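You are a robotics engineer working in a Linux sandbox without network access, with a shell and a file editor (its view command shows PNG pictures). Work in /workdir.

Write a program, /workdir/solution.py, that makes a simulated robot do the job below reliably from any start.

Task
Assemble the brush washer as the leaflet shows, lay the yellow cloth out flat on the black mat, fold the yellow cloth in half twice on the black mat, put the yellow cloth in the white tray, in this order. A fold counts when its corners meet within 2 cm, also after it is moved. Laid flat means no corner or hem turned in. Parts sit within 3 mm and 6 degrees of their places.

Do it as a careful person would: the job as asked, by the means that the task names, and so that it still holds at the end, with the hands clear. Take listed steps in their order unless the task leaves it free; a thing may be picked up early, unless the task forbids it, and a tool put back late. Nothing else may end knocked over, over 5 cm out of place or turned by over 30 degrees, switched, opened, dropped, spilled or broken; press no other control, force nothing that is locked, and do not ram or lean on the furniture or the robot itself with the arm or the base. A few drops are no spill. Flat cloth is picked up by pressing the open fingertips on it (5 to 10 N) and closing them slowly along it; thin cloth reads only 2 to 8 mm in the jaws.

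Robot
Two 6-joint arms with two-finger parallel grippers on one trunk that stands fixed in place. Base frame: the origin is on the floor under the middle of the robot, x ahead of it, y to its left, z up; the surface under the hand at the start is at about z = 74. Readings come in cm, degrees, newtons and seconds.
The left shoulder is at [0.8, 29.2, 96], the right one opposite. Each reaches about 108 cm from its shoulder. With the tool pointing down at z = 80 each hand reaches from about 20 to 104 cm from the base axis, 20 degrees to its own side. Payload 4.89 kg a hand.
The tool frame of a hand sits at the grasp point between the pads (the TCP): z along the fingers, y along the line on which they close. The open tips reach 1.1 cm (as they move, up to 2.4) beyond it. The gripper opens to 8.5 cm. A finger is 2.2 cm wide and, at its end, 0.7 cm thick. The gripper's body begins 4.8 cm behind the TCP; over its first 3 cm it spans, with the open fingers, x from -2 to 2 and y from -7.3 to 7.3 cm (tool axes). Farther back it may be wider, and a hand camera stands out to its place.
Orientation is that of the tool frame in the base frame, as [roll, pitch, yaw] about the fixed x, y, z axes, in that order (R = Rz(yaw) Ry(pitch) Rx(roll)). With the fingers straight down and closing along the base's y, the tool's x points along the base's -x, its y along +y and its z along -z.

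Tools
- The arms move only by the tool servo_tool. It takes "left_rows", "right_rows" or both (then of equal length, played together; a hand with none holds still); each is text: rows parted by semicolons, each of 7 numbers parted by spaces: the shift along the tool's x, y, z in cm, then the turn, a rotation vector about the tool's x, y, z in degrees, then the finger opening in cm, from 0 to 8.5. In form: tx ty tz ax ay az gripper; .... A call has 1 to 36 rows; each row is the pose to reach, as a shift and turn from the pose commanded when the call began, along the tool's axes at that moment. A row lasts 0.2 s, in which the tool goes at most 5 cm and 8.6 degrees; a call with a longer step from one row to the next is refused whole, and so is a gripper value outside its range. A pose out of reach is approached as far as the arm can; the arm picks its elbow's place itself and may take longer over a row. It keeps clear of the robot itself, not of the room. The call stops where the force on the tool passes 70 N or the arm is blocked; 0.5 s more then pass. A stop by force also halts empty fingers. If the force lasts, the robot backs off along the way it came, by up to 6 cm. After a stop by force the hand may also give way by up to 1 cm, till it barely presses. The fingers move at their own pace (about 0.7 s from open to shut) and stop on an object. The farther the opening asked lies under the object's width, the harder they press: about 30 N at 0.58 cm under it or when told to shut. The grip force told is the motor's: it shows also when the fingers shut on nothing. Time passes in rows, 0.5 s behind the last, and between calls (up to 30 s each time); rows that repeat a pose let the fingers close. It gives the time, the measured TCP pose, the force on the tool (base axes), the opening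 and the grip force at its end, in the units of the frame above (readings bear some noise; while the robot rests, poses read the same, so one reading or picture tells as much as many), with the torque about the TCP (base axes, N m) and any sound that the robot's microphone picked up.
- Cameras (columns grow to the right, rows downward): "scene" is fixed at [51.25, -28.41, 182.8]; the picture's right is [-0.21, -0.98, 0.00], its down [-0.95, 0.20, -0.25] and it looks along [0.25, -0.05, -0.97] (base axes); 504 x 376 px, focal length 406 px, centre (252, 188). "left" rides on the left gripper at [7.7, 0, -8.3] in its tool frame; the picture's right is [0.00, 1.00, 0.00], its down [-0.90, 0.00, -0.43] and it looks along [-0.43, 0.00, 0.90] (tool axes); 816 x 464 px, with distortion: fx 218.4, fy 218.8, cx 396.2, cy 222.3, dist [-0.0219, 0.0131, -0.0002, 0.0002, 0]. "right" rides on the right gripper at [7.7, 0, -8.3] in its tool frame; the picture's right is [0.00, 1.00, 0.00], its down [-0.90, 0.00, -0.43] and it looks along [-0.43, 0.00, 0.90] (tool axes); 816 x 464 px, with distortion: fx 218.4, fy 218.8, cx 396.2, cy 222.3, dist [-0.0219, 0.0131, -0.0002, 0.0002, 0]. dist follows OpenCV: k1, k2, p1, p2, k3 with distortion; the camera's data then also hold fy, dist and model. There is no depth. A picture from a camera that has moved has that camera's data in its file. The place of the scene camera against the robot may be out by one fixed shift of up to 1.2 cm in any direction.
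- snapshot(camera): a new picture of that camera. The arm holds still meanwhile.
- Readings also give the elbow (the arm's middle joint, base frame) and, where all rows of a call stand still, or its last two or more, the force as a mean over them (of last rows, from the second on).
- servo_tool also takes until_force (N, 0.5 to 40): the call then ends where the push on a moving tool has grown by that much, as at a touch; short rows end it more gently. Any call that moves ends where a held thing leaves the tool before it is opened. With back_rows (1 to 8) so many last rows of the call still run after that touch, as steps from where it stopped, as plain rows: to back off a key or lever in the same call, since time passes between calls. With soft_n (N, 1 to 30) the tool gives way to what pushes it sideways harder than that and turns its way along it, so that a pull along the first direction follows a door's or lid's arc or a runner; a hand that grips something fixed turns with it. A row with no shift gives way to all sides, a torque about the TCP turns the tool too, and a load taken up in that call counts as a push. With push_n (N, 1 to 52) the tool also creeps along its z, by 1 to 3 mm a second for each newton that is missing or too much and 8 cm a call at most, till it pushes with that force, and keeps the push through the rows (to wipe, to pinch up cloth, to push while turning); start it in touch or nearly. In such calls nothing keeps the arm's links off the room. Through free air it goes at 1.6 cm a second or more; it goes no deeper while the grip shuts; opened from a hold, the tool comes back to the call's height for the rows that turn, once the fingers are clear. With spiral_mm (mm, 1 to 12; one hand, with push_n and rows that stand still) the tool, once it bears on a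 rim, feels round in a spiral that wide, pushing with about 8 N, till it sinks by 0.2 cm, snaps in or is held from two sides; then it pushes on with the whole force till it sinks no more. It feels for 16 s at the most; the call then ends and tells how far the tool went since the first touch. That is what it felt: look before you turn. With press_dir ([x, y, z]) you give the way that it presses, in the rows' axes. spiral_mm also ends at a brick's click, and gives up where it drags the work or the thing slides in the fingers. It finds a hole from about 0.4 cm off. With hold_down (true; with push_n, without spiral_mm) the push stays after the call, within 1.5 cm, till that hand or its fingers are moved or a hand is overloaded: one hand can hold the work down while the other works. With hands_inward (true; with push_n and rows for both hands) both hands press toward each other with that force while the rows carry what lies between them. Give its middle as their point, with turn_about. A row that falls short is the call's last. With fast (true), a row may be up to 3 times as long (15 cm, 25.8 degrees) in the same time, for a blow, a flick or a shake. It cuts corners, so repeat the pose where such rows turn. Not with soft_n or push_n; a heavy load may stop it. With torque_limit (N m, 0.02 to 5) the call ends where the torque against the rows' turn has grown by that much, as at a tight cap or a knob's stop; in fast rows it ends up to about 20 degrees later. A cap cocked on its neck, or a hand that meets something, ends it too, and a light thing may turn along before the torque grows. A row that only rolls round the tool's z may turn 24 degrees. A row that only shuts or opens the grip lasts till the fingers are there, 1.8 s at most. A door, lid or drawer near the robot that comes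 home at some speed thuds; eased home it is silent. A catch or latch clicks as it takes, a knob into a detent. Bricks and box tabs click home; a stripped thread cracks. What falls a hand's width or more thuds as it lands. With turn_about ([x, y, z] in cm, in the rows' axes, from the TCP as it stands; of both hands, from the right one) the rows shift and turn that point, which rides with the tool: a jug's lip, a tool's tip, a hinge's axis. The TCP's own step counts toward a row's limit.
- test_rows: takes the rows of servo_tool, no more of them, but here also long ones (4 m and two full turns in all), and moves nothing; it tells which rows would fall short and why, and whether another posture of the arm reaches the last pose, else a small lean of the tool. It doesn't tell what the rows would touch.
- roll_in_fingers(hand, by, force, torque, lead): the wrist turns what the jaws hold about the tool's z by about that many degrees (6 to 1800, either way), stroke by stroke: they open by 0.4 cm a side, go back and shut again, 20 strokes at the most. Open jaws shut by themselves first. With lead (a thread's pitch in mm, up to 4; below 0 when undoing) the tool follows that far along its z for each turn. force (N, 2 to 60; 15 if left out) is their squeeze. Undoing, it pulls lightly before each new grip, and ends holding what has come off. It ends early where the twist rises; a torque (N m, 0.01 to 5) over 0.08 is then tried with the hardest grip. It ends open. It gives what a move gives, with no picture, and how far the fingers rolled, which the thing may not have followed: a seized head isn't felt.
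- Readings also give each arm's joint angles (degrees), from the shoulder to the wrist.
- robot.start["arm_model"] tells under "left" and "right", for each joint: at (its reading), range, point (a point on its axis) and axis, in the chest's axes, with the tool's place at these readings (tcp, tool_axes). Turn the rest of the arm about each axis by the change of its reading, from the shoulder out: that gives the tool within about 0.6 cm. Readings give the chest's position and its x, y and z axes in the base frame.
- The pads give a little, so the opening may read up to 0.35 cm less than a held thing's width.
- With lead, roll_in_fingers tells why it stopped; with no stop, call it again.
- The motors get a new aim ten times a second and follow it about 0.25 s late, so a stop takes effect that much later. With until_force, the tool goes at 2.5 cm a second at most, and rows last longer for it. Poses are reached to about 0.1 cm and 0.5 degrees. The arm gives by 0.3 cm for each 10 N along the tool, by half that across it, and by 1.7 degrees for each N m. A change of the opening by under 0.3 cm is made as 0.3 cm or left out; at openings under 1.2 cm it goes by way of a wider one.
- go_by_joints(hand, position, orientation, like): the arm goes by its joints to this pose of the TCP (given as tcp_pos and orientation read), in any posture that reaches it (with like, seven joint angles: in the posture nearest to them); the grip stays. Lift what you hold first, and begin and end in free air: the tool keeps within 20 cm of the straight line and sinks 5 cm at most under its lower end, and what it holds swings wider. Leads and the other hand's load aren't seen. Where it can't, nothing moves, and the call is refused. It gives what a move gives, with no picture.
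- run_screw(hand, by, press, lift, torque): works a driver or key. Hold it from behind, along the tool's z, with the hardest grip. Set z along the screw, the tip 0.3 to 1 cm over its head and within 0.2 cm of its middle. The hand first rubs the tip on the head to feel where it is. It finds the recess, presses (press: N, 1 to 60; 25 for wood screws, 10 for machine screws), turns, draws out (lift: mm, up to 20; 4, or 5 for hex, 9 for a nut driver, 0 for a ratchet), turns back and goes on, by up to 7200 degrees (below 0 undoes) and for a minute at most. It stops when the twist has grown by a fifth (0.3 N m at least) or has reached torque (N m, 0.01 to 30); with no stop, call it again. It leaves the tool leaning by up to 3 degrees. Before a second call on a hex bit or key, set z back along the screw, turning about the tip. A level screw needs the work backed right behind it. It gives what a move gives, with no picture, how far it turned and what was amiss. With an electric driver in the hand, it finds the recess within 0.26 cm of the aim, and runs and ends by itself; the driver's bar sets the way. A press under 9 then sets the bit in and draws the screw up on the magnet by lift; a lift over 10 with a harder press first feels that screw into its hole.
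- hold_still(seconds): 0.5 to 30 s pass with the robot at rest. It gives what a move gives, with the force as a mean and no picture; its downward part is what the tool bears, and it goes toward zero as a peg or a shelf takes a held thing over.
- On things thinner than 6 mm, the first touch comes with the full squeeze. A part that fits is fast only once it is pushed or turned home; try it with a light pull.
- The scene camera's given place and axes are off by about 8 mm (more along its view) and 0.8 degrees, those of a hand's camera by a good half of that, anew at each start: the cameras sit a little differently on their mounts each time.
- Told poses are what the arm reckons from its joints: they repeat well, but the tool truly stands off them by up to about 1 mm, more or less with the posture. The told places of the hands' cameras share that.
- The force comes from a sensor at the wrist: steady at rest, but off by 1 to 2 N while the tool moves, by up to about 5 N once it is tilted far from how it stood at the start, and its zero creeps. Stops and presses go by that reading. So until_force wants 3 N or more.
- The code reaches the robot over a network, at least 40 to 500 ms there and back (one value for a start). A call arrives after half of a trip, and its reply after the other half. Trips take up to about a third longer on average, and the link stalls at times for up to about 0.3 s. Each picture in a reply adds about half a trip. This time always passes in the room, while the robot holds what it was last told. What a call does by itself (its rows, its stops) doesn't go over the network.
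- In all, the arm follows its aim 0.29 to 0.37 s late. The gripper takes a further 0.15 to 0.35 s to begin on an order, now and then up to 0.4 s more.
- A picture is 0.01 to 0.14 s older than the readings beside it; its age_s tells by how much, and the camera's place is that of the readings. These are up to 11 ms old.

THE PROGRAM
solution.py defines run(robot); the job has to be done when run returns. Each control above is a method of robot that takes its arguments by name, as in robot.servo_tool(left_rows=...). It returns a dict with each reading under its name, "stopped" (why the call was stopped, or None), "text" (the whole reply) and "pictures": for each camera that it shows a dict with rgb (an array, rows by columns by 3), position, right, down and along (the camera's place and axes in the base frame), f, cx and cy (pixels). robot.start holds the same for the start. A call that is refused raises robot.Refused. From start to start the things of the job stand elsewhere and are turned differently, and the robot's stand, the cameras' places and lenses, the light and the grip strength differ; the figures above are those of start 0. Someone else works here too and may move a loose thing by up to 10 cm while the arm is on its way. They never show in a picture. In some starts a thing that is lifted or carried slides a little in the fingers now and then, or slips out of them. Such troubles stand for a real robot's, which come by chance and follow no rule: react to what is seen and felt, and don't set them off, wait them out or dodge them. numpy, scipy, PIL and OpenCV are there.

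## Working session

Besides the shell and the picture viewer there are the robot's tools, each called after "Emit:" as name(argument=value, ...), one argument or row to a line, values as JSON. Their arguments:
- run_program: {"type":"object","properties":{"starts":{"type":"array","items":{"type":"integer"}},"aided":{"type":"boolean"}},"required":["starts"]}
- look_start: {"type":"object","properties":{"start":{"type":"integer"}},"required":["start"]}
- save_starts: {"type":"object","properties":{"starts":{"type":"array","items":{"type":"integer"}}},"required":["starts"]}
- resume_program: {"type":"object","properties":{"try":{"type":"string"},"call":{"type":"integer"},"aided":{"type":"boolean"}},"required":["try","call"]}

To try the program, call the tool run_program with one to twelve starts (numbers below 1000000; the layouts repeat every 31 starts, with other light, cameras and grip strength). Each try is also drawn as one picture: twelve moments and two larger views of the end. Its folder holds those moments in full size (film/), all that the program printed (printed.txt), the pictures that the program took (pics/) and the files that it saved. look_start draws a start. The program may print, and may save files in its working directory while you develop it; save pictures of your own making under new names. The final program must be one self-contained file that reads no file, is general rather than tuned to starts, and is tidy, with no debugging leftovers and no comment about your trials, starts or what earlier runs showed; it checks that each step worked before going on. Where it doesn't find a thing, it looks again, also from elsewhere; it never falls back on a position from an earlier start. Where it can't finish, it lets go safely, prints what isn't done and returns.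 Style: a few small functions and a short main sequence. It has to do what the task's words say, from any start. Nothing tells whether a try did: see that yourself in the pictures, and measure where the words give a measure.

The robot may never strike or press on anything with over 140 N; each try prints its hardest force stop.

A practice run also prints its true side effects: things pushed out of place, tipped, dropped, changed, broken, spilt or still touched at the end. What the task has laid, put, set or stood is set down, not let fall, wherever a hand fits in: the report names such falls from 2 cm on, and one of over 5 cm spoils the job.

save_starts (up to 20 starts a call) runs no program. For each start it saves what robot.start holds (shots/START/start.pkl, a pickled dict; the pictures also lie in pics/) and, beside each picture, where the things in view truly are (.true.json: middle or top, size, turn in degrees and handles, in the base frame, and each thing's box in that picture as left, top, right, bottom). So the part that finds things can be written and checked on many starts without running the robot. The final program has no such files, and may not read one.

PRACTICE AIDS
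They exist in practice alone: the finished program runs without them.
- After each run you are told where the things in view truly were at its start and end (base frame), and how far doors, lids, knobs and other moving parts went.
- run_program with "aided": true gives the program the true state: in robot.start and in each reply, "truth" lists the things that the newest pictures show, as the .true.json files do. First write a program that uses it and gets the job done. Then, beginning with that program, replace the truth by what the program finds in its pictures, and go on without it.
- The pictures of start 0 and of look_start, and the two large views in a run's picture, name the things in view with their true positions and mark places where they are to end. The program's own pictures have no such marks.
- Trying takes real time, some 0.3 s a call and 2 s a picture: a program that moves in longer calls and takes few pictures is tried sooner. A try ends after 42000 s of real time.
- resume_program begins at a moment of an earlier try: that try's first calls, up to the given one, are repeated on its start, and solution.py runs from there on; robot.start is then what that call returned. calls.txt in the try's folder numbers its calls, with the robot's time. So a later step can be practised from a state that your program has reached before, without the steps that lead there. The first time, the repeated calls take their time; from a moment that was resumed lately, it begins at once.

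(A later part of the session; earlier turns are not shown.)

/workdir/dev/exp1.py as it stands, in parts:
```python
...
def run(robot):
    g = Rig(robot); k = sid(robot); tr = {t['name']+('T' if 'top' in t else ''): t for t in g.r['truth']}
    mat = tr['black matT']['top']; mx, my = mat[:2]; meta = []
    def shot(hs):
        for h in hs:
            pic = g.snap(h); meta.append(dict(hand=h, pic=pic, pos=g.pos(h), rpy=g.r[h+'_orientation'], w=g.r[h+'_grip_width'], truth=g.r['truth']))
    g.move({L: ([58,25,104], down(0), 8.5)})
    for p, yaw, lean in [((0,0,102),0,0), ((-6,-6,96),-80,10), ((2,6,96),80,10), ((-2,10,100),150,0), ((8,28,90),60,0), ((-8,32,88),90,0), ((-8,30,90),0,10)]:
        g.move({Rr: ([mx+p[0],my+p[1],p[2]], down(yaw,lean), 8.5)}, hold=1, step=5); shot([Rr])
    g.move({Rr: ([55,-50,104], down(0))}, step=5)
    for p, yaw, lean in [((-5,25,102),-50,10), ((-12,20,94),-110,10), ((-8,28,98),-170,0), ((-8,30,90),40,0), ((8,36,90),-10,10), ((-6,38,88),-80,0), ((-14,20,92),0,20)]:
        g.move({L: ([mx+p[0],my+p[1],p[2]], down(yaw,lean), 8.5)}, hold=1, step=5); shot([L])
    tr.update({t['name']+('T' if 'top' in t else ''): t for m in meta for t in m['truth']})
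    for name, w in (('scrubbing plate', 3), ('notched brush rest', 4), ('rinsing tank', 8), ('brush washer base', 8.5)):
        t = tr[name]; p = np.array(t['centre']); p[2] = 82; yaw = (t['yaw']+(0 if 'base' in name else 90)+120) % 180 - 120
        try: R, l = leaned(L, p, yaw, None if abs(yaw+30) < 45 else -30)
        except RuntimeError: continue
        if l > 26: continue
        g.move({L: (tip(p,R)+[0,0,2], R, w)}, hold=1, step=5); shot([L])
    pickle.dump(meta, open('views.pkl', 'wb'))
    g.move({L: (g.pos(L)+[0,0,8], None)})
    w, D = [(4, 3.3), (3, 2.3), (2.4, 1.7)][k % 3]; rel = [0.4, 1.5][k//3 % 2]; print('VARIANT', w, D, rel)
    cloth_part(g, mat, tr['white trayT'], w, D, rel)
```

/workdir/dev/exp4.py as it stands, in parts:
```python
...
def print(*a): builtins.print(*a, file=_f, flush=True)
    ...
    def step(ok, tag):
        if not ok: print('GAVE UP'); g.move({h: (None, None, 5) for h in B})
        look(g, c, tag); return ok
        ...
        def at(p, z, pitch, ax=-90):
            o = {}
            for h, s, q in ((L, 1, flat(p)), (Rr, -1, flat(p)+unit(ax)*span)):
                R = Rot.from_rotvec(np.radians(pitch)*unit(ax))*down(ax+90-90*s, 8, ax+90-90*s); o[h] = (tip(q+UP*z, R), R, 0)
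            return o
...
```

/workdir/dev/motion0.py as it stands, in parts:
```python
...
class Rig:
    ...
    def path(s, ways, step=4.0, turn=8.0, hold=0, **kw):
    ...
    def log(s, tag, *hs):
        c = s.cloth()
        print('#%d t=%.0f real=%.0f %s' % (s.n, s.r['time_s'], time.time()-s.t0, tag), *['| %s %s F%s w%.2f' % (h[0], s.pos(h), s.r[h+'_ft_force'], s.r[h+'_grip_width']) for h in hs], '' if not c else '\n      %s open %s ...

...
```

View /workdir/viz/a.png

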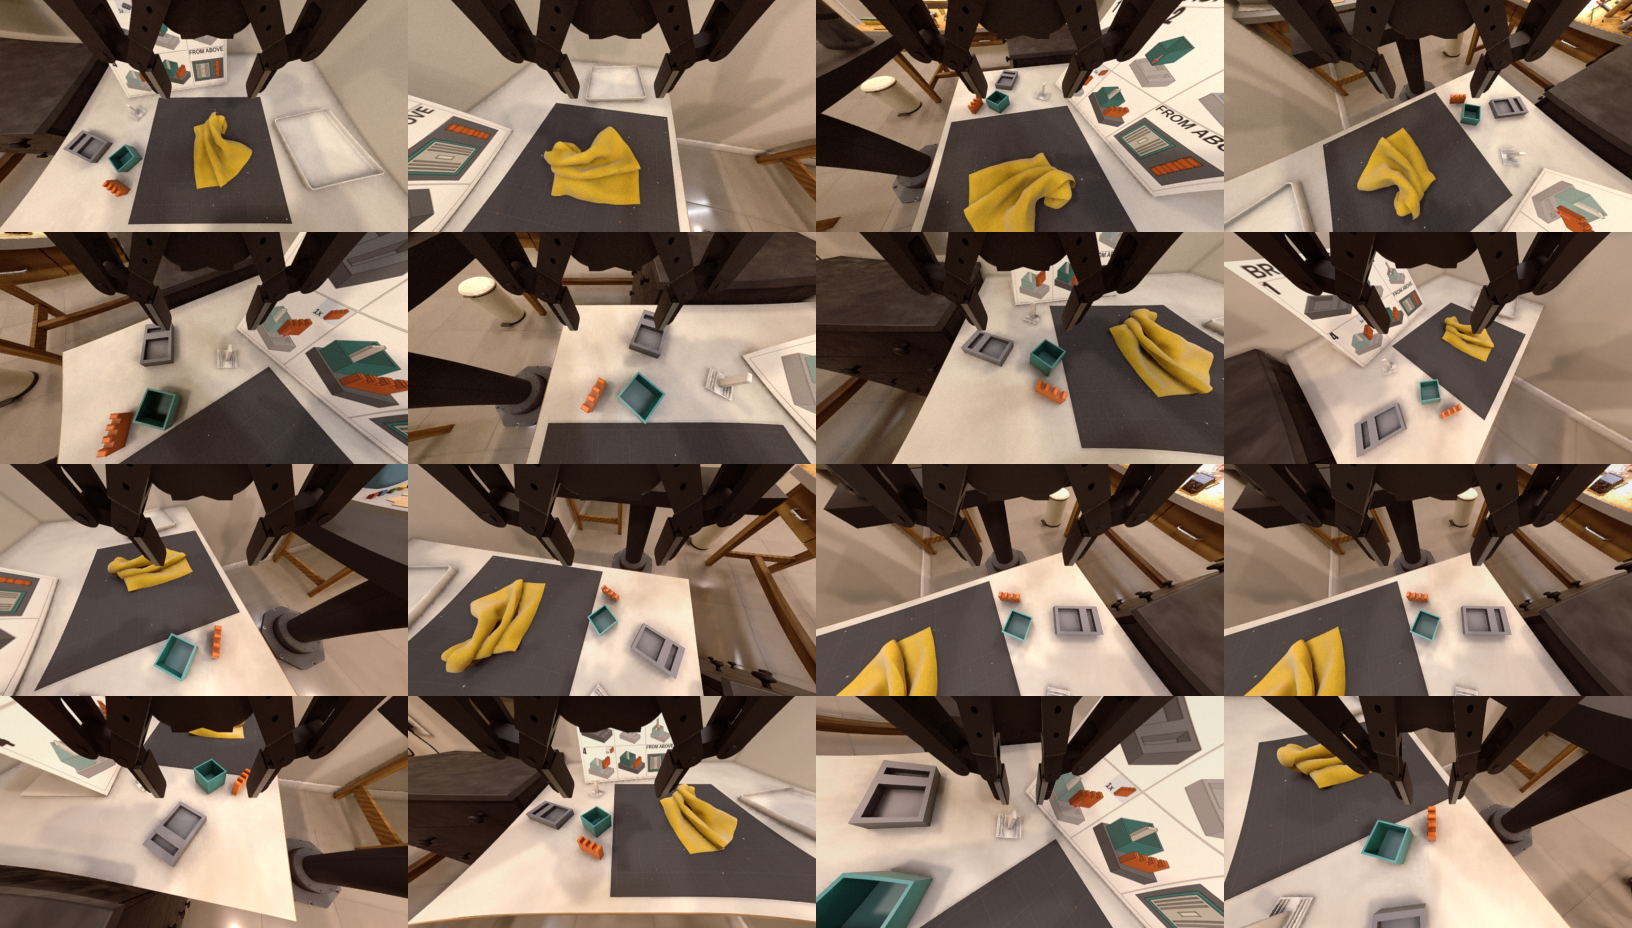

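```bash
mkdir -p /workdir/src; cd /workdir; cat > src/00_head.py <<'EOF'
"""Assemble the brush washer, lay the cloth flat, fold it twice and put it in the tray.

Lengths are in cm and angles in degrees, in the base frame; a heading is an angle about z.
"""
import itertools

import cv2
import numpy as np
from scipy.optimize import least_squares
from scipy.spatial.transform import Rotation as Rot

LEFT, RIGHT = HANDS = ('left', 'right')
UP = np.array([0.0, 0.0, 1.0])
TABLE_Z = 74.0
MAT_Z = TABLE_Z + 0.2
MAT_SIZE = np.array([40.0, 42.0])


class Failed(Exception):
    """A step did not work out."""


def unit(heading):
    return np.array([np.cos(np.radians(heading)), np.sin(np.radians(heading)), 0.0])


def heading_of(v):
    return np.degrees(np.arctan2(v[1], v[0]))


def wrap(angle, period=360):
    return (angle + period / 2) % period - period / 2


def spin(heading):
    return Rot.from_euler('z', heading, degrees=True)


def at_height(p, z):
    return np.array([p[0], p[1], z], float)


def apart(a, b):
    return np.hypot(a[0] - b[0], a[1] - b[1])
EOF
cat > src/10_view.py <<'EOF'


# ---------------------------------------------------------------- pictures

class View:
    """A hand camera's picture. `mount` is the camera's shared shift and turn off its told place."""
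    CLEAR_ROWS = 258

    def __init__(self, picture, mount):
        self.rgb = np.asarray(picture['rgb'], np.float32)
        self.told = np.array(picture['position'], float)
        self.told_axes = np.array([picture[k] for k in ('right', 'down', 'along')], float).T
        self.focal = np.array([picture['f'], picture['fy']])
        self.centre = np.array([picture['cx'], picture['cy']])
        self.dist = np.array(picture['dist'], float)
        self.mount = mount

    @property
    def eye(self):
        return self.told + self.told_axes @ self.mount[:3]

    @property
    def axes(self):
        return self.told_axes @ Rot.from_rotvec(self.mount[3:], degrees=True).as_matrix()

    def pixels(self, points):
        q = (np.asarray(points, float) - self.eye) @ self.axes
        x, y = np.moveaxis(np.clip(q[..., :2] / np.maximum(q[..., 2:], 1e-3), -3, 3), -1, 0)
        k1, k2, p1, p2, k3 = self.dist
        r2 = x * x + y * y
        k = 1 + r2 * (k1 + r2 * (k2 + r2 * k3))
        bent = [x * k + 2 * p1 * x * y + p2 * (r2 + 2 * x * x), y * k + p1 * (r2 + 2 * y * y) + 2 * p2 * x * y]
        return np.stack(bent, -1) * self.focal + self.centre

    def clear(self, uv, margin=2):
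        """Which pixels lie in the picture and clear of the open gripper."""
        u, v = uv[..., 0], uv[..., 1]
        return (u > margin) & (u < self.rgb.shape[1] - 1 - margin) & (v > margin) & (v < self.CLEAR_ROWS - margin)

    def colours(self, uv):
        return cv2.remap(self.rgb, uv.astype(np.float32), None, cv2.INTER_LINEAR)

    def normals(self, points, along):
        """Pixels of points on edges, and the edges' unit normals in the picture."""
        uv = self.pixels(points)
        t = self.pixels(points + 0.05 * along) - uv
        return uv, t[:, ::-1] * [1, -1] / (np.linalg.norm(t, axis=1, keepdims=True) + 1e-9)

    def profiles(self, uv, normals, reach):
        offsets = np.arange(-reach, reach + 0.1, 0.5)
        return offsets, self.colours(uv[:, None] + offsets[:, None] * normals[:, None])


class Plan:
    """A square-celled map of a level plane; rows run along x and columns along y."""

    def __init__(self, low, high, z, cell):
        self.low, self.cell = np.array(low[:2], float), cell
        x, y = np.meshgrid(np.arange(low[0], high[0], cell), np.arange(low[1], high[1], cell), indexing='ij')
        self.points = np.stack([x, y, np.full_like(x, z)], -1)

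    def draw(self, view):
        uv = view.pixels(self.points)
        return view.colours(uv), view.clear(uv)


def peaks(strength, offsets):
    """Offset of each row's highest value, to a fraction of a step."""
    k = np.clip(strength.argmax(1), 1, strength.shape[1] - 2)
    a, b, c = (strength[np.arange(len(k)), k + i] for i in (-1, 0, 1))
    return offsets[k] + np.clip((a - c) / (2 * (a - 2 * b + c) - 1e-9), -1, 1) * (offsets[1] - offsets[0])


def mat_rim(mat, eye=None):
    """Points round the mat (x, y, heading), with the rim's direction and the outward direction at each."""
    points, along, outward = [], [], []
    for k in range(4):
        out, side = unit(mat[2] + 90 * k), unit(mat[2] + 90 * k + 90)
        middle = at_height(mat, MAT_Z) + out * MAT_SIZE[k % 2] / 2
        if eye is not None and (eye - middle) @ out > 0:
            middle[2] = TABLE_Z
        s = np.linspace(-0.48, 0.48, 40) * MAT_SIZE[1 - k % 2]
        points.append(middle + s[:, None] * side)
        along += [side] * len(s)
        outward += [out] * len(s)
    return np.vstack(points), np.array(along), np.array(outward)


def find_mat(view):
    """The mat's rough place: the rectangle that is darkest inside its rim and brightest outside."""
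    plan = Plan((40, -85), (125, 20), MAT_Z, 0.5)
    rgb, seen = plan.draw(view)
    light = np.log(rgb.min(2) + 10)
    light = np.where(seen, light - np.median(light[seen]), 0).astype(np.float32)
    best = (0.3, None)
    for turn in range(-44, 46, 2):
        points, _, outward = mat_rim((0, 0, turn))
        kernel = np.zeros((129, 129), np.float32)
        for side in (-1, 1):
            np.add.at(kernel, tuple(np.rint((points + 0.8 * side * outward)[:, :2] / plan.cell + 64).astype(int).T), side)
        score = cv2.filter2D(light, -1, kernel / len(points), borderType=cv2.BORDER_CONSTANT)
        if score.max() > best[0]:
            best = (score.max(), np.append(plan.points.reshape(-1, 3)[score.argmax(), :2], turn))
    return best[1]


def rim_pixels(view, mat, reach):
    """Where the mat's rim shows: which rim points, their pixels and the rim's normals there."""
    points, along, outward = mat_rim(mat, view.eye)
    uv, normals = view.normals(points, along)
    normals *= np.sign(((view.pixels(points + 0.05 * outward) - uv) * normals).sum(1))[:, None]
    offsets, rgb = view.profiles(uv, normals, reach + 2)
    light = rgb.mean(2)
    shift = peaks(light[:, 4:] - light[:, :-4], offsets[2:-2])
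    uv = uv + shift[:, None] * normals
    inside, outside = (view.colours((uv + side * 3 * normals)[None])[0] for side in (-1, 1))
    good = view.clear(uv, 5) & (abs(shift) < reach - 0.5) & (outside.min(1) > 1.4 * inside.max(1) + 10)
    return good, uv[good], normals[good]


def calibrate(views, mounts, mat):
    """Fit both cameras' mounts and the mat's place to the mat's rim in all views; returns the mat."""
    def misfit(x, found):
        mounts[LEFT][:], mounts[RIGHT][:] = x[3:9], x[9:]
        errors = [((view.pixels(mat_rim(x[:3], view.eye)[0][good]) - uv) * normals).sum(1)
                  for view, (good, uv, normals) in zip(views, found)]
        return np.concatenate(errors + [x[3:] * 0.5])

    x = np.concatenate([mat, mounts[LEFT], mounts[RIGHT]])
    for reach in (12, 5, 3):
        found = [rim_pixels(view, x[:3], reach) for view in views]
        x = least_squares(misfit, x, args=(found,), loss='cauchy', f_scale=reach / 6).x
        errors = misfit(x, found)
    if len(errors) < 40 * len(views) or np.median(abs(errors)) > 0.6:
        raise Failed('the cameras could not be set against the mat')
    return x[:3]
EOF
cat > dev/t_cal.py <<'EOF'
import sys,pickle,glob,time,numpy as np
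exec(open('/workdir/src/00_head.py').read()+open('/workdir/src/10_view.py').read())
np.set_printoptions(precision=2,suppress=True,linewidth=200)
def load(s,sel=None):
    V=pickle.load(open('/workdir/runs/006_start%d/views.pkl'%s,'rb'))
    mounts={h:np.zeros(6) for h in HANDS}; views=[View(v['pic'],mounts[v['hand']]) for v in V]
    mat=find_mat(views[0]); m0=mat.copy(); mat=calibrate([views[i] for i in (sel or range(14))],mounts,mat)
    return V,views,mounts,mat,m0
if __name__=='__main__':
  for s in (0,1,2,3,4,5,6,7,9,10,14,23):
    t=time.time(); V,views,mounts,mat,m0=load(s); tr=[t_ for t_ in V[0]['truth'] if t_['name']=='black mat'][0]
    res=[]
    for v in views:
        g,uv,n=rim_pixels(v,mat,3); e=((v.pixels(mat_rim(mat,v.eye)[0][g])-uv)*n).sum(1); res.append(np.median(abs(e)) if len(e) else 0)
    m2=load(s,[0,1,2,3,7,8,9,13])[2]
    print(s,m0,mat,tr['top'][:2],'L',mounts[LEFT],'R',mounts[RIGHT],'res %.2f %.2f'%(np.mean(res),max(res)),'%.1fs'%(time.time()-t)); print('    sub diff',m2[LEFT]-mounts[LEFT],m2[RIGHT]-mounts[RIGHT])
EOF
python dev/t_cal.py
```

```text
0 [ 79.5 -33.5   0. ] [ 78.82 -32.75  -0.23] [78.8, -32.7] L [-0.21  0.24  0.28 -0.25 -0.19  0.33] R [-0.05 -0.02 -0.39  0.3   0.07  0.49] res 0.34 1.38 5.6s
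    sub diff [-0.04 -0.08  0.01 -0.25 -0.07  0.21] [-0.09 -0.32 -0.14 -0.4  -0.    0.27]
1 [ 79.  -32.5   0. ] [ 78.67 -32.72  -0.02] [78.8, -32.7] L [-0.37 -0.05  0.85 -0.41  0.04  0.6 ] R [ 0.02  0.16 -0.36 -0.45 -0.09 -0.14] res 0.41 1.35 4.2s
    sub diff [-0.    0.04 -0.    0.27  0.09 -0.21] [ 0.04  0.04  0.02  0.07 -0.12  0.15]
2 [ 78.  -32.5   0. ] [ 79.03 -32.67   0.32] [78.8, -32.7] L [ 0.75  0.23 -0.04  0.03 -0.22 -0.83] R [-0.24  0.1   0.72  0.13  0.2  -1.28] res 0.31 1.29 3.9s
    sub diff [-0.03  0.01 -0.01 -0.09 -0.    0.09] [-0.04 -0.01 -0.01 -0.02  0.03  0.03]
3 [ 78.5 -32.5   0. ] [ 78.79 -32.83  -0.29] [78.8, -32.7] L [ 0.14 -0.36  0.09 -0.22 -0.56 -0.03] R [ 0.34  0.65 -1.07  0.09 -0.77  0.13] res 0.43 1.52 4.9s
    sub diff [-0.05 -0.09  0.05 -0.23 -0.06  0.19] [ 0.01 -0.12 -0.09 -0.15 -0.13  0.21]
4 [ 76.5 -33.    0. ] [ 78.77 -32.75  -0.23] [78.8, -32.7] L [ 0.53 -0.08 -0.05 -0.01  0.32  0.05] R [ 0.15  0.33  0.82 -0.3  -0.02  0.04] res 0.35 1.64 4.9s
    sub diff [-0.02 -0.03  0.01 -0.13 -0.04  0.12] [-0.07 -0.13 -0.06 -0.14  0.01  0.17]
5 [ 79.5 -33.5   0. ] [ 78.88 -32.84   0.05] [78.8, -32.7] L [ 0.58  0.45  0.69  0.51 -0.27 -0.29] R [ 0.16 -0.05  0.06  0.45  0.21 -0.14] res 0.34 1.63 3.8s
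    sub diff [-0.19 -0.08 -0.04 -0.3   0.12  0.19] [-0.06  0.01 -0.    0.02  0.04  0.05]
6 [ 78. -32.   0.] [ 78.81 -32.55   0.17] [78.8, -32.7] L [ 0.08 -0.13 -1.21 -0.18 -0.12  0.06] R [-0.06 -0.13  0.02 -0.48  0.08  0.3 ] res 0.43 1.87 4.2s
    sub diff [ 0.12  0.07  0.04  0.38 -0.03 -0.29] [ 0.06  0.03 -0.01 -0.    0.02 -0.22]
7 [ 77.5 -32.5   0. ] [ 78.91 -32.68   0.19] [78.8, -32.7] L [ 0.12  0.04 -0.9  -0.03  0.09 -0.53] R [ 0.21 -0.12  0.28 -0.67  0.28 -0.01] res 0.21 0.59 4.5s
    sub diff [ 0.01  0.03 -0.02  0.11  0.05 -0.14] [ 0.05  0.16  0.07  0.17  0.04 -0.23]
9 [ 79.5 -32.    0. ] [ 78.78 -32.65   0.1 ] [78.8, -32.7] L [-0.08  0.4   1.03  0.08 -0.16 -0.19] R [-0.31 -0.34 -0.58 -0.23  0.18 -0.03] res 0.28 1.69 3.3s
    sub diff [ 0.   -0.04 -0.01 -0.05  0.02 -0.07] [ 0.06  0.08  0.03  0.09  0.   -0.19]
10 [ 78.  -33.5   0. ] [ 78.83 -32.7    0.22] [78.8, -32.7] L [-0.14  0.12 -0.99 -0.11  0.71 -0.5 ] R [ 0.11 -0.2   0.28 -0.37  0.15  0.16] res 0.33 0.98 3.9s
    sub diff [ 0.04  0.08 -0.    0.25  0.05 -0.18] [ 0.03  0.2   0.1   0.26  0.05 -0.19]
14 [ 79.5 -38.5   0. ] [ 78.74 -37.79  -0.15] [78.8, -37.7] L [ 0.05 -1.03  0.91 -0.36  0.01  0.05] R [ 0.56 -0.29 -0.56 -0.53 -0.33  0.29] res 0.54 1.64 5.4s
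    sub diff [ 0.07  0.09  0.02  0.27 -0.03 -0.07] [ 0.06 -0.   -0.02 -0.   -0.12  0.07]
23 [ 84.5 -32.    0. ] [ 83.76 -32.84  -0.07] [83.8, -32.7] L [-0.01  0.12 -0.34 -0.33 -0.47  0.68] R [ 0.05 -0.42 -0.14 -0.07 -0.32 -0.26] res 0.15 0.39 3.1s
    sub diff [ 0.01  0.04  0.01  0.05 -0.03  0.06] [-0.06 -0.04 -0.01 -0.04  0.02  0.15]
```

```bash
cd /workdir; cat > /tmp/t.py <<'EOF'
exec(open('/workdir/dev/t_cal.py').read().split("if __name__")[0])
for s in (0,3,6,14,23):
    V,views,mounts,mat,m0=load(s)
    print(s)
    out=[]
    for v,w in zip(views,V):
        g,uv,n=rim_pixels(v,mat,4); P=mat_rim(mat,v.eye)[0][g]; e=((v.pixels(P)-uv)*n).sum(1)
        m=v.mount.copy(); v.mount=m
        def f(x):
            v.mount=m+x; return np.concatenate([((v.pixels(P)-uv)*n).sum(1),x*1])
        x=least_squares(f,np.zeros(6),loss='cauchy',f_scale=.3).x; e2=f(x)
        out.append('%s n%d age%.2f %.2f(%.2f)>%.2f'%(w['hand'][0],len(e),w['pic']['age_s'],np.median(abs(e)),np.median(e),np.median(abs(e2))))
    print('  ',' | '.join(out))
EOF
python /tmp/t.py; grep -n "views\|survey" -A12 dev/exp1.py | head -50; head -30 runs/006_start0/calls.txt | cut -c1-150
```

```text
0
   r n113 age0.05 0.79(0.28)>0.12 | r n90 age0.03 0.36(-0.18)>0.07 | r n95 age0.03 0.45(0.40)>0.07 | r n98 age0.03 0.26(0.09)>0.07 | r n52 age0.04 0.09(-0.02)>0.05 | r n48 age0.05 0.15(0.05)>0.08 | r n40 age0.06 1.38(0.14)>0.07 | l n83 age0.04 0.22(-0.20)>0.04 | l n82 age0.03 0.41(-0.26)>0.07 | l n56 age0.04 0.19(-0.05)>0.05 | l n67 age0.03 0.18(-0.18)>0.07 | l n67 age0.04 0.19(-0.17)>0.08 | l n0 age0.03 nan(nan)>0.00 | l n79 age0.04 0.21(-0.13)>0.09 | l n33 age0.03 2.25(-2.25)>0.05 | l n45 age0.04 0.14(-0.09)>0.06 | l n37 age0.03 0.45(-0.26)>0.07 | l n0 age0.05 nan(nan)>0.00
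3
   r n114 age0.10 0.52(0.28)>0.09 | r n97 age0.12 0.15(-0.10)>0.07 | r n95 age0.13 0.42(0.42)>0.06 | r n100 age0.13 0.23(0.11)>0.07 | r n51 age0.11 0.15(-0.10)>0.07 | r n48 age0.13 0.21(-0.05)>0.08 | r n51 age0.11 1.11(1.11)>0.10 | l n83 age0.12 0.24(-0.15)>0.06 | l n82 age0.11 0.48(-0.31)>0.08 | l n55 age0.14 0.21(-0.14)>0.06 | l n68 age0.12 0.15(-0.11)>0.07 | l n68 age0.11 0.14(-0.12)>0.08 | l n0 age0.13 nan(nan)>0.00 | l n79 age0.12 0.32(-0.25)>0.08 | l n45 age0.12 0.53(0.30)>0.06 | l n8 age0.10 0.09(0.09)>0.03 | l n15 age0.10 2.33(-2.33)>0.07 | l n21 age0.13 1.34(-1.34)>0.06
6
   r n107 age0.06 0.25(0.15)>0.08 | r n94 age0.09 0.30(0.08)>0.05 | r n89 age0.07 0.14(-0.06)>0.06 | r n89 age0.08 0.26(0.11)>0.08 | r n41 age0.09 0.07(0.01)>0.05 | r n40 age0.07 0.10(0.01)>0.07 | r n34 age0.09 0.23(0.07)>0.09 | l n76 age0.10 0.30(0.20)>0.07 | l n78 age0.08 0.83(0.49)>0.07 | l n54 age0.08 0.36(0.05)>0.08 | l n66 age0.07 0.20(0.12)>0.08 | l n64 age0.09 0.21(0.21)>0.08 | l n0 age0.08 nan(nan)>0.00 | l n66 age0.08 0.14(-0.01)>0.07 | l n12 age0.07 2.95(2.95)>0.05 | l n38 age0.10 1.87(1.87)>0.07 | l n25 age0.08 1.16(-1.16)>0.04 | l n10 age0.07 0.21(-0.15)>0.08
14
   r n114 age0.05 0.13(0.01)>0.07 | r n94 age0.04 0.18(0.02)>0.07 | r n95 age0.05 0.15(0.10)>0.07 | r n97 age0.03 0.13(0.06)>0.05 | r n51 age0.04 0.10(-0.02)>0.04 | r n48 age0.03 0.16(-0.13)>0.08 | r n46 age0.04 0.59(0.25)>0.07 | l n80 age0.04 0.53(0.53)>0.07 | l n81 age0.05 0.32(-0.01)>0.05 | l n52 age0.04 0.14(-0.13)>0.06 | l n65 age0.04 1.38(1.38)>0.08 | l n65 age0.03 1.64(1.64)>0.09 | l n0 age0.04 nan(nan)>0.00 | l n73 age0.03 0.32(0.24)>0.08 | l n43 age0.04 0.86(-0.62)>0.07 | l n22 age0.05 1.83(1.83)>0.06 | l n40 age0.03 1.28(-0.55)>0.08 | l n17 age0.05 1.57(-1.57)>0.03
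23
   r n112 age0.02 0.09(-0.01)>0.05 | r n88 age0.05 0.14(0.13)>0.07 | r n94 age0.03 0.10(-0.10)>0.06 | r n97 age0.02 0.10(0.06)>0.08 | r n64 age0.04 0.17(-0.09)>0.08 | r n47 age0.02 0.13(0.06)>0.07 | r n46 age0.02 0.26(0.26)>0.06 | l n85 age0.04 0.10(0.06)>0.06 | l n84 age0.05 0.18(-0.13)>0.07 | l n60 age0.04 0.05(-0.01)>0.05 | l n69 age0.02 0.06(-0.02)>0.05 | l n68 age0.04 0.10(0.00)>0.06 | l n0 age0.02 nan(nan)>0.00 | l n78 age0.03 0.14(0.02)>0.08 | l n21 age0.04 0.20(0.08)>0.05 | l n36 age0.04 0.24(0.21)>0.09 | l n23 age0.04 0.23(-0.06)>0.07 | l n23 age0.04 0.39(-0.19)>0.10
111:    pickle.dump(meta, open('views.pkl', 'wb'))
112-    g.move({L: (g.pos(L)+[0,0,8], None)})
113-    w, D = [(4, 3.3), (3, 2.3), (2.4, 1.7)][k % 3]; rel = [0.4, 1.5][k//3 % 2]; print('VARIANT', w, D, rel)
114-    cloth_part(g, mat, tr['white trayT'], w, D, rel)
1 1.7 s servo_tool
2 4.7 s servo_tool
3 4.8 s snapshot
4 8.8 s servo_tool
5 8.9 s snapshot
6 13.9 s servo_tool
7 14.1 s snapshot
8 16.8 s servo_tool
9 16.9 s snapshot
10 20.4 s servo_tool
11 20.5 s snapshot
12 22.3 s servo_tool
13 22.4 s snapshot
14 25.8 s servo_tool
15 25.9 s snapshot
16 28.9 s servo_tool
17 31.4 s servo_tool
18 31.5 s snapshot
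19 34.1 s servo_tool
20 34.2 s snapshot
21 36.8 s servo_tool
22 36.9 s snapshot
23 38.7 s servo_tool
24 38.9 s snapshot
25 39.9 s servo_tool
26 40.0 s snapshot
27 44.1 s servo_tool
28 44.3 s snapshot
29 47.5 s servo_tool
30 47.6 s snapshot
numpy/_core/fromnumeric.py:3860: RuntimeWarning: Mean of empty slice.
  return _methods._mean(a, axis=axis, dtype=dtype,
numpy/_core/_methods.py:144: RuntimeWarning: invalid value encountered in scalar divide
  ret = ret.dtype.type(ret / rcount)
```

```bash
cd /workdir; cat > /tmp/t.py <<'EOF'
exec(open('/workdir/dev/t_cal.py').read().split("if __name__")[0])
for s in (0,3,6,14):
    V,views,mounts,mat,m0=load(s)
    F=[rim_pixels(v,mat,5) for v in views]; base=[(v.told.copy(),v.told_axes.copy(),v.focal.copy(),v.centre.copy(),v.dist.copy()) for v in views]
    for name,idx in dict(none=[],focal=[6],centre=[7,8],shift=[9,10,11],rot=[12,13,14],k=[15],fc=[6,7,8,15]).items():
        def f(x):
            E=[]
            for v,w,(g,uv,n),b in zip(views,V,F,base):
                p=np.zeros(16); k=6+len(idx); o=3+k*(w['hand']=='right'); p[:6]=x[o:o+6]; p[idx]=x[o+6:o+k]
                v.mount=p[:6]; v.focal=b[2]*(1+p[6]/100); v.centre=b[3]+p[7:9]; v.told=b[0]+p[9:12]; v.told_axes=Rot.from_rotvec(p[12:15],degrees=True).as_matrix()@b[1]; v.dist=b[4]+[p[15]/100,0,0,0,0]
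                E.append(((v.pixels(mat_rim(x[:3],v.eye)[0][g])-uv)*n).sum(1))
            return np.concatenate(E+[x[3:]*0.2])
        x=np.concatenate([mat,mounts[LEFT],np.zeros(len(idx)),mounts[RIGHT],np.zeros(len(idx))])
        r=least_squares(f,x,loss='cauchy',f_scale=1); e=f(r.x); k=6+len(idx)
        print(s,name,'%.2f %.2f'%(np.median(abs(e)),np.percentile(abs(e),90)),r.x[:3],r.x[3:3+k],r.x[3+k:])
EOF
python /tmp/t.py
```

```text
0 none 0.30 1.06 [ 78.83 -32.73  -0.2 ] [-0.27  0.25  0.32 -0.21 -0.16  0.32] [ 0.   -0.01 -0.39  0.29  0.03  0.43]
0 focal 0.26 1.03 [ 78.82 -32.73  -0.23] [-0.26  0.25  0.31 -0.21 -0.18  0.34  0.03] [ 0.08 -0.03 -0.24  0.27 -0.09  0.41 -0.68]
0 centre 0.29 1.00 [ 78.82 -32.73  -0.17] [-0.39  0.23  0.32 -0.03 -0.16  0.32 -0.96 -0.9 ] [-0.16 -0.08 -0.31  0.48  0.05  0.46 -1.14 -1.25]
0 shift 0.13 0.31 [ 78.89 -32.76   0.03] [-0.33  0.21  0.49 -0.09  0.04  0.09 -0.09 -0.12  0.14] [-0.1  -0.33 -0.44 -0.07  0.23  0.33  0.09  0.12  0.08]
0 rot 0.17 0.51 [ 78.89 -32.68   0.03] [-0.32  0.25  0.35 -0.13 -0.08  0.22 -0.07  0.1   0.14] [ 0.01 -0.11 -0.46  0.16  0.25  0.04  0.23 -0.1  -0.28]
0 k 0.31 0.98 [ 78.83 -32.74  -0.13] [-0.27  0.22  0.15 -0.32 -0.14  0.28  0.44] [ 0.06 -0.01 -0.46  0.29 -0.    0.37  0.22]
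0 fc 0.26 0.93 [ 78.8  -32.73  -0.21] [-0.36  0.21  0.25 -0.09 -0.16  0.34 -0.06 -0.68 -0.94  0.23] [-0.21 -0.08 -0.13  0.7  -0.1   0.5  -0.87 -2.24 -2.07  0.32]
3 none 0.31 0.84 [ 78.81 -32.81  -0.19] [ 0.05 -0.23  0.13  0.03 -0.48 -0.08] [ 0.43  0.66 -1.07  0.08 -0.81  0.02]
3 focal 0.29 0.90 [ 78.8  -32.81  -0.24] [ 0.06 -0.21  0.03  0.06 -0.5  -0.06  0.36] [ 0.42  0.65 -0.94  0.09 -0.84  0.08 -0.49]
3 centre 0.31 0.76 [ 78.79 -32.81  -0.2 ] [-0.06 -0.29  0.21  0.54 -0.52 -0.05 -0.98 -2.55] [ 0.31  0.62 -1.01  0.28 -0.84  0.03 -0.97 -1.09]
3 shift 0.14 0.37 [ 78.87 -32.82  -0.06] [ 0.02 -0.3   0.19 -0.09 -0.32 -0.29 -0.09 -0.1  -0.04] [ 0.39  0.37 -0.98 -0.15 -0.74 -0.04  0.09  0.1   0.22]
3 rot 0.18 0.47 [ 78.88 -32.76  -0.03] [ 0.03 -0.33  0.21 -0.08 -0.37 -0.25 -0.06  0.11  0.02] [ 0.46  0.61 -1.13  0.02 -0.74 -0.2   0.17 -0.13 -0.1 ]
3 k 0.29 0.80 [ 78.8  -32.82  -0.16] [ 0.05 -0.26 -0.03 -0.07 -0.45 -0.09  0.37] [ 0.47  0.67 -1.13  0.12 -0.85  0.    0.21]
3 fc 0.26 0.65 [ 78.78 -32.81  -0.2 ] [-0.24 -0.43  0.6   0.84 -0.59 -0.02 -1.54 -2.47 -4.83  0.18] [ 0.36  0.58 -0.88  0.43 -0.94  0.03 -0.6  -1.19 -1.92  0.21]
6 none 0.41 1.11 [ 78.8  -32.68   0.15] [ 0.42 -0.09 -1.2  -0.11 -0.4  -0.02] [-0.23 -0.29 -0.05 -0.69  0.24  0.39]
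6 focal 0.41 1.11 [ 78.8  -32.68   0.15] [ 0.43 -0.08 -1.14 -0.07 -0.41 -0.01 -0.24] [-0.23 -0.29 -0.05 -0.69  0.24  0.39 -0.01]
6 centre 0.42 1.04 [ 78.8  -32.68   0.16] [ 0.47 -0.09 -1.21 -0.19 -0.39 -0.03  0.39  0.33] [-0.13 -0.28 -0.08 -0.74  0.26  0.36  0.87  0.25]
6 shift 0.15 0.40 [ 78.79 -32.65   0.04] [ 0.45 -0.06 -1.19 -0.05 -0.45  0.05  0.01  0.12  0.04] [-0.05 -0.14  0.21 -0.37  0.02  0.39 -0.01 -0.12  0.18]
6 rot 0.20 0.48 [ 78.73 -32.72   0.07] [ 0.43 -0.06 -1.27 -0.11 -0.35 -0.08  0.09  0.07 -0.16] [-0.11 -0.21 -0.   -0.58  0.07  0.44 -0.25  0.08  0.05]
6 k 0.36 1.11 [ 78.8 -32.7   0.1] [ 0.43 -0.08 -1.16 -0.08 -0.42  0.   -0.11] [-0.34 -0.38  0.07 -0.84  0.33  0.46 -0.56]
6 fc 0.37 0.99 [ 78.8  -32.7    0.11] [ 0.43 -0.07 -1.08 -0.02 -0.42 -0.   -0.3  -0.06 -0.11 -0.11] [-0.21 -0.42  0.02 -0.91  0.42  0.43  0.19  1.49 -0.05 -0.66]
14 none 0.39 0.98 [ 78.75 -37.87  -0.24] [ 0.25 -0.82  0.86 -0.18 -0.17  0.04] [ 0.49 -0.39 -0.62 -0.67 -0.3   0.37]
14 focal 0.38 0.96 [ 78.75 -37.88  -0.26] [ 0.25 -0.8   0.79 -0.14 -0.17  0.04  0.28] [ 0.48 -0.4  -0.67 -0.68 -0.3   0.39  0.17]
14 centre 0.34 0.92 [ 78.75 -37.85  -0.24] [-0.03 -0.79  0.88 -0.11 -0.18  0.12 -1.96  0.06] [ 0.5  -0.38 -0.6  -0.6  -0.32  0.36 -0.02 -0.25]
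14 shift 0.12 0.37 [ 78.85 -37.85  -0.03] [ 0.24 -0.78  0.94 -0.08  0.03 -0.25 -0.11  0.07  0.05] [ 0.6  -0.39 -0.38 -0.55 -0.34  0.21  0.11 -0.07  0.2 ]
14 rot 0.14 0.39 [ 78.73 -37.84  -0.03] [ 0.24 -0.86  0.78 -0.34 -0.06 -0.09  0.13  0.27  0.11] [ 0.55 -0.34 -0.57 -0.61 -0.34  0.32 -0.09  0.01  0.12]
14 k 0.35 0.93 [ 78.75 -37.88  -0.27] [ 0.24 -0.81  0.81 -0.18 -0.16  0.05  0.14] [ 0.42 -0.46 -0.54 -0.78 -0.25  0.42 -0.39]
14 fc 0.32 0.91 [ 78.75 -37.88  -0.28] [ 0.04 -0.8   0.91 -0.02 -0.2   0.1  -0.19 -1.68 -0.54  0.07] [ 0.45 -0.46 -0.57 -0.77 -0.22  0.42  0.15  0.41 -0.11 -0.41]
```

```bash
cd /workdir; python - <<'EOF'
s=open('src/10_view.py').read()
s=s.replace('''    """A hand camera's picture. `mount` is the camera's shared shift and turn off its told place."""''','''    """A hand camera's picture. `mount` holds the camera's shift and turn on its hand, and the arm's shift."""''')
s=s.replace("return self.told + self.told_axes @ self.mount[:3]","return self.told + self.told_axes @ self.mount[:3] + self.mount[6:]")
s=s.replace("Rot.from_rotvec(self.mount[3:], degrees=True)","Rot.from_rotvec(self.mount[3:6], degrees=True)")
s=s.replace("= x[3:9], x[9:]","= x[3:12], x[12:]").replace("errors + [x[3:] * 0.5]","errors + [x[3:] * np.tile([1, 1, 1, 1.5, 1.5, 1.5, 3, 3, 4], 2)]")
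open('src/10_view.py','w').write(s)
s=open('dev/t_cal.py').read().replace("np.zeros(6)","np.zeros(9)"); open('dev/t_cal.py','w').write(s)
EOF
python dev/t_cal.py | cut -c1-230
cat > /tmp/t.py <<'EOF'
exec(open('/workdir/dev/t_cal.py').read().split("if __name__")[0])
ims=[]
for s in (0,3,7):
    V,views,mounts,mat,m0=load(s)
    for name,sc in (('scrubbing plate',4.2),('notched brush rest',4.2)):
        c=[]
        for v,w in zip(views,V):
            t=[t for t in w['truth'] if t['name']==name]
            if t:
                p=np.array(t[0]['centre']); uv=v.pixels(p)
                if v.clear(uv,15): c.append((np.linalg.norm(p-v.eye),v,uv))
        for d,v,uv in sorted(c,key=lambda a:a[0])[:3]:
            r=int(218*sc/d*1.15); im=cv2.getRectSubPix(v.rgb.astype(np.uint8),(2*r,2*r),tuple(map(float,uv)))
            ims.append(cv2.resize(cv2.rotate(im[:,:,::-1].copy(),cv2.ROTATE_180),(280,280),interpolation=cv2.INTER_CUBIC))
cv2.imwrite('/workdir/viz/a.png',np.vstack([np.hstack(ims[k:k+6]) for k in range(0,len(ims),6)]))
EOF
python /tmp/t.py
```

```text
0 [ 79.5 -33.5   0. ] [ 78.89 -32.77   0.01] [78.8, -32.7] L [-0.3   0.2   0.46 -0.15  0.02  0.1  -0.09 -0.11  0.11] R [-0.07 -0.33 -0.41 -0.05  0.19  0.33  0.09  0.11  0.12] res 0.13 0.70 5.0s
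    sub diff [-0.03  0.08 -0.06  0.05  0.06 -0.08 -0.02  0.   -0.09] [-0.03 -0.07  0.13 -0.02  0.08 -0.09  0.02 -0.    0.15]
1 [ 79.  -32.5   0. ] [ 78.77 -32.78  -0.02] [78.8, -32.7] L [-0.32  0.23  0.84 -0.03  0.25  0.18 -0.11  0.07 -0.04] R [ 0.04  0.07 -0.18 -0.44 -0.12 -0.13  0.11 -0.07  0.2 ] res 0.13 0.48 4.1s
    sub diff [-0.01  0.03 -0.03  0.01  0.01 -0.01  0.    0.   -0.04] [ 0.03 -0.04  0.2   0.07 -0.01 -0.04 -0.   -0.    0.19]
2 [ 78.  -32.5   0. ] [ 78.99 -32.68   0.18] [78.8, -32.7] L [ 0.72 -0.03  0.14 -0.15 -0.31 -0.61  0.04 -0.03  0.25] R [-0.32  0.12  0.57  0.08  0.21 -1.13 -0.04  0.03 -0.13] res 0.22 1.09 5.7s
    sub diff [-0.02  0.04 -0.07  0.01 -0.01  0.03  0.02 -0.   -0.09] [ 0.01  0.02  0.03  0.05 -0.03  0.04 -0.02  0.    0.02]
3 [ 78.5 -32.5   0. ] [ 78.87 -32.82  -0.06] [78.8, -32.7] L [ 0.01 -0.36  0.24 -0.11 -0.33 -0.27 -0.1  -0.09  0.04] R [ 0.41  0.37 -0.97 -0.15 -0.76 -0.05  0.09  0.09  0.23] res 0.20 0.89 4.8s
    sub diff [-0.   -0.07  0.09  0.02  0.03 -0.05 -0.01 -0.01  0.1 ] [-0.02  0.04  0.06  0.08  0.05 -0.07  0.01  0.01  0.05]
4 [ 76.5 -33.    0. ] [ 78.85 -32.74   0.06] [78.8, -32.7] L [ 0.45 -0.17  0.13 -0.01  0.54 -0.22 -0.1  -0.06  0.11] R [ 0.23  0.21  0.76 -0.46  0.01 -0.21  0.1   0.06  0.02] res 0.18 1.04 4.7s
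    sub diff [ 0.01  0.01 -0.01 -0.01 -0.03  0.05  0.    0.01 -0.01] [-0.06 -0.01  0.02  0.01  0.03  0.09 -0.   -0.01  0.02]
5 [ 79.5 -33.5   0. ] [ 78.86 -32.79   0.04] [78.8, -32.7] L [ 0.29  0.23  0.78  0.34 -0.07 -0.13  0.02 -0.09  0.14] R [ 0.09 -0.13  0.13  0.4   0.28 -0.1  -0.02  0.09  0.1 ] res 0.17 1.05 5.1s
    sub diff [-0.04  0.08 -0.08  0.05  0.06 -0.08 -0.   -0.   -0.11] [ 0.01  0.03  0.04  0.05  0.02 -0.1   0.    0.    0.04]
6 [ 78. -32.   0.] [ 78.82 -32.64   0.11] [78.8, -32.7] L [ 0.45 -0.09 -1.11 -0.02 -0.43 -0.01 -0.    0.13  0.14] R [-0.01 -0.09  0.11 -0.39 -0.    0.31  0.   -0.13  0.07] res 0.20 0.97 4.8s
    sub diff [-0.01 -0.    0.01  0.01  0.01 -0.01 -0.    0.    0.  ] [-0.03 -0.16  0.23 -0.05  0.04  0.01  0.   -0.    0.26]
7 [ 77.5 -32.5   0. ] [ 78.8  -32.71  -0.02] [78.8, -32.7] L [ 0.19  0.14 -1.16 -0.06 -0.14 -0.22  0.12  0.07 -0.15] R [ 0.19 -0.04  0.41 -0.49  0.22  0.13 -0.12 -0.07  0.08] res 0.12 0.54 4.4s
    sub diff [-0.01  0.11 -0.12  0.02 -0.02  0.05  0.02  0.01 -0.15] [-0.01 -0.    0.02  0.02 -0.02  0.07 -0.02 -0.01  0.02]
9 [ 79.5 -32.    0. ] [ 78.75 -32.66   0.02] [78.8, -32.7] L [-0.03  0.29  1.03 -0.1  -0.29 -0.06  0.04  0.04  0.05] R [-0.27 -0.24 -0.6  -0.13  0.12  0.01 -0.04 -0.04 -0.05] res 0.18 1.59 3.6s
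    sub diff [-0.01  0.02  0.    0.03  0.04 -0.05 -0.02  0.   -0.  ] [ 0.   -0.09  0.19 -0.    0.03 -0.05  0.02 -0.    0.21]
10 [ 78.  -33.5   0. ] [ 78.77 -32.7    0.04] [78.8, -32.7] L [-0.08  0.19 -1.1  -0.07  0.55 -0.29  0.07  0.08 -0.06] R [ 0.11 -0.09  0.43 -0.18  0.09  0.27 -0.07 -0.08  0.07] res 0.18 0.86 2.9s
    sub diff [-0.02  0.1  -0.11  0.03  0.02 -0.01  0.01  0.   -0.14] [-0.04 -0.04  0.18  0.06  0.05  0.01 -0.01 -0.    0.17]
14 [ 79.5 -38.5   0. ] [ 78.84 -37.85  -0.1 ] [78.8, -37.7] L [ 0.24 -0.9   1.03 -0.19  0.03 -0.17 -0.1   0.07  0.13] R [ 0.6  -0.4  -0.31 -0.51 -0.36  0.25  0.1  -0.07  0.28] res 0.26 1.28 3.4s
    sub diff [-0.01  0.03 -0.03  0.02  0.   -0.    0.    0.01 -0.04] [ 0.01 -0.04  0.06 -0.02 -0.01 -0.02 -0.   -0.01  0.07]
23 [ 84.5 -32.    0. ] [ 83.77 -32.83  -0.02] [83.8, -32.7] L [-0.03  0.25 -0.41 -0.2  -0.41  0.59 -0.02 -0.01 -0.11] R [ 0.05 -0.4  -0.24 -0.11 -0.31 -0.3   0.02  0.01 -0.09] res 0.16 0.66 3.1s
    sub diff [ 0.02  0.02 -0.01 -0.01 -0.05  0.09  0.01  0.01 -0.01] [-0.05 -0.06  0.11  0.    0.01  0.14 -0.01 -0.01  0.11]
```

View /workdir/viz/a.png

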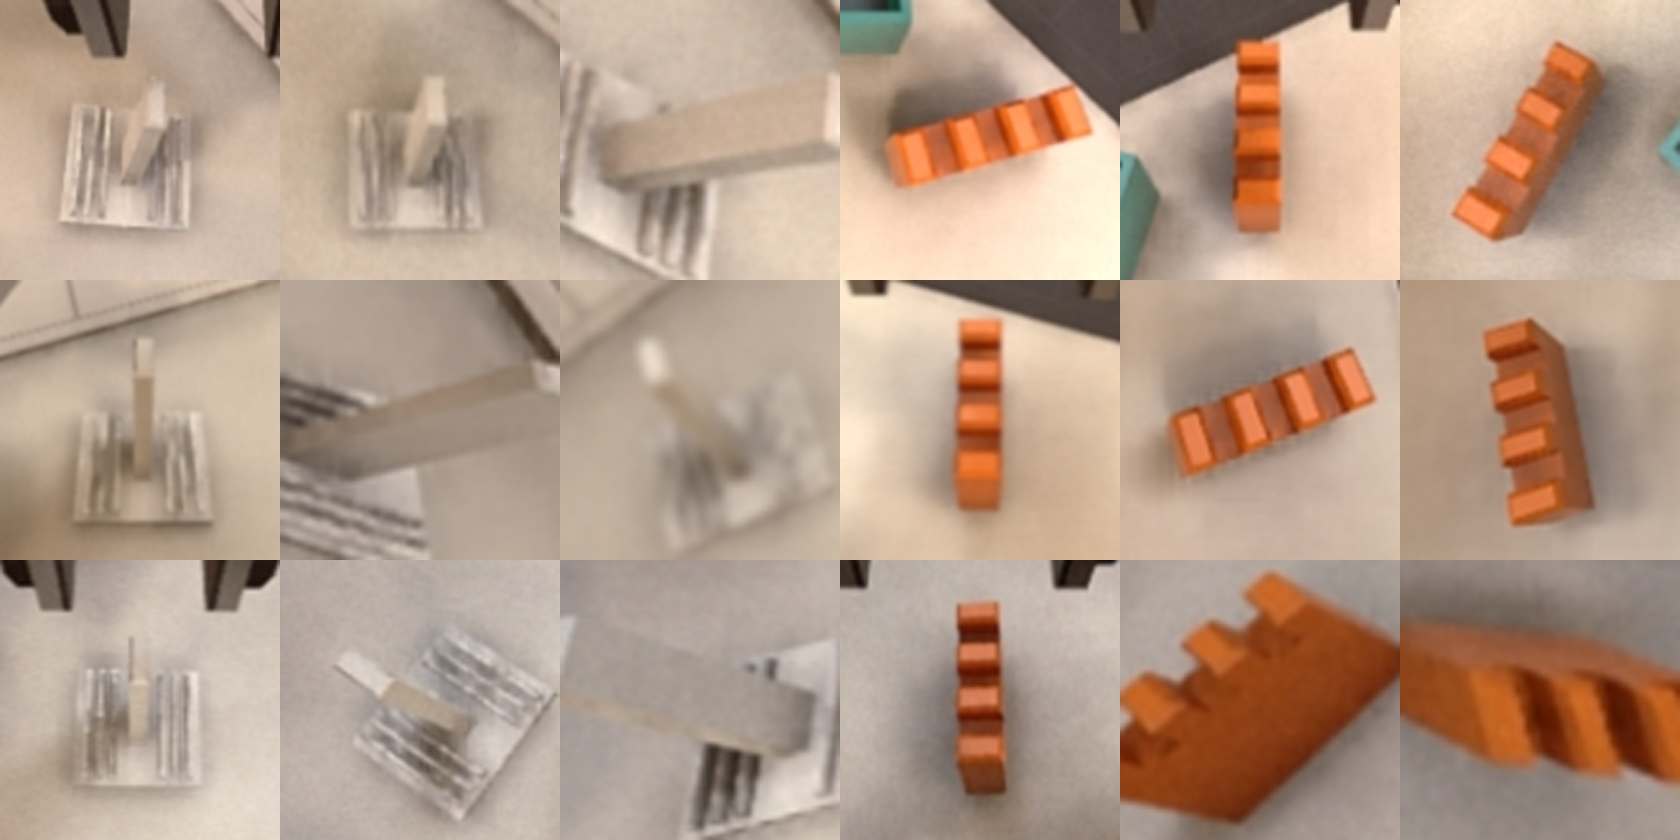

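```bash
cd /workdir; cat > dev/data6.py <<'EOF'
exec(open('/workdir/dev/t_cal.py').read().split("if __name__")[0])
import os
def data(s):
    f='/tmp/cal%d.pkl'%s
    V=pickle.load(open('/workdir/runs/006_start%d/views.pkl'%s,'rb'))
    if not os.path.exists(f): r=load(s); pickle.dump((r[2],r[3]),open(f,'wb'))
    mounts,mat=pickle.load(open(f,'rb'))
    return V,[View(v['pic'],mounts[v['hand']]) for v in V],mat
ALL=(0,1,2,3,4,5,6,7,9,10,14,23)
EOF
cat > /tmp/t.py <<'EOF'
exec(open('/workdir/dev/data6.py').read())
g=np.arange(-4,4,0.025); U,W=np.meshgrid(g,-g)
def avg(name,f,cond=lambda e:True,dmax=26,half=4):
    acc=[]
    for s in ALL:
        V,views,mat=data(s)
        for v,w in zip(views,V):
            t=[t for t in w['truth'] if t['name']==name]
            if not t or (s==6 and 'plate' in name): continue
            t=t[0]; c=np.array([*t['centre'][:2],t['foot_top_z'][0]]); R=spin(t['yaw']); e=R.inv().apply(v.eye-c)
            if np.linalg.norm(e)>dmax or not cond(e): continue
            P=R.apply(np.stack(f(U*half/4,W*half/4),-1).reshape(-1,3)).reshape(*U.shape,3)+c; uv=v.pixels(P); ok=v.clear(uv)
            im=v.colours(uv); im=im/np.percentile(im[ok].mean(-1),85)*200 if ok.mean()>0.8 else None
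            if im is not None: im[~ok]=np.nan; acc.append(im)
    im=np.nan_to_num(np.nanmean(acc,0)); 
    if 'plate' in name: im=(im-130)*2.8
    im=np.clip(im,0,255).astype(np.uint8)[:,:,::-1].copy()
    for k in range(-half,half+1):
        p=int(160+k*160/half); cv2.line(im,(p,0),(p,6),(255,0,0)); cv2.line(im,(0,p),(6,p),(255,0,0))
    cv2.putText(im,str(len(acc)),(280,20),0,0.5,(0,0,255)); return im
P='scrubbing plate'; Rr='notched brush rest'; Bs='brush washer base'; T='rinsing tank'
ims=[avg(P,lambda u,w:(u,w,0*u+0.3)),avg(P,lambda u,w:(u,w,0*u+0.6)),avg(P,lambda u,w:(u,w,0*u+5.8)),avg(P,lambda u,w:(0*u+0.3,u,w+3),lambda e:e[0]>0.4*e[2],32),avg(P,lambda u,w:(u,0*u+0.7,w+3),lambda e:e[1]>0.4*e[2],32),
 avg(Rr,lambda u,w:(u,w,0*u+4.1)),avg(Rr,lambda u,w:(0*u+0.7,u,w+2),lambda e:e[0]>0.4*e[2],32),avg(T,lambda u,w:(u,w,0*u+4.4)),avg(Bs,lambda u,w:(u,w,0*u+2.2),half=6),avg(Bs,lambda u,w:(u,0*u+2.7,w),lambda e:e[1]<-0.4*e[2] and abs(e[0])<0.5*e[2],36,half=6)]
cv2.imwrite('/workdir/viz/a.png',np.vstack([np.hstack(ims[k:k+5]) for k in range(0,len(ims),5)]))
EOF
python /tmp/t.py 2>&1 | grep -v -i warn
```

```text
(no output)
```

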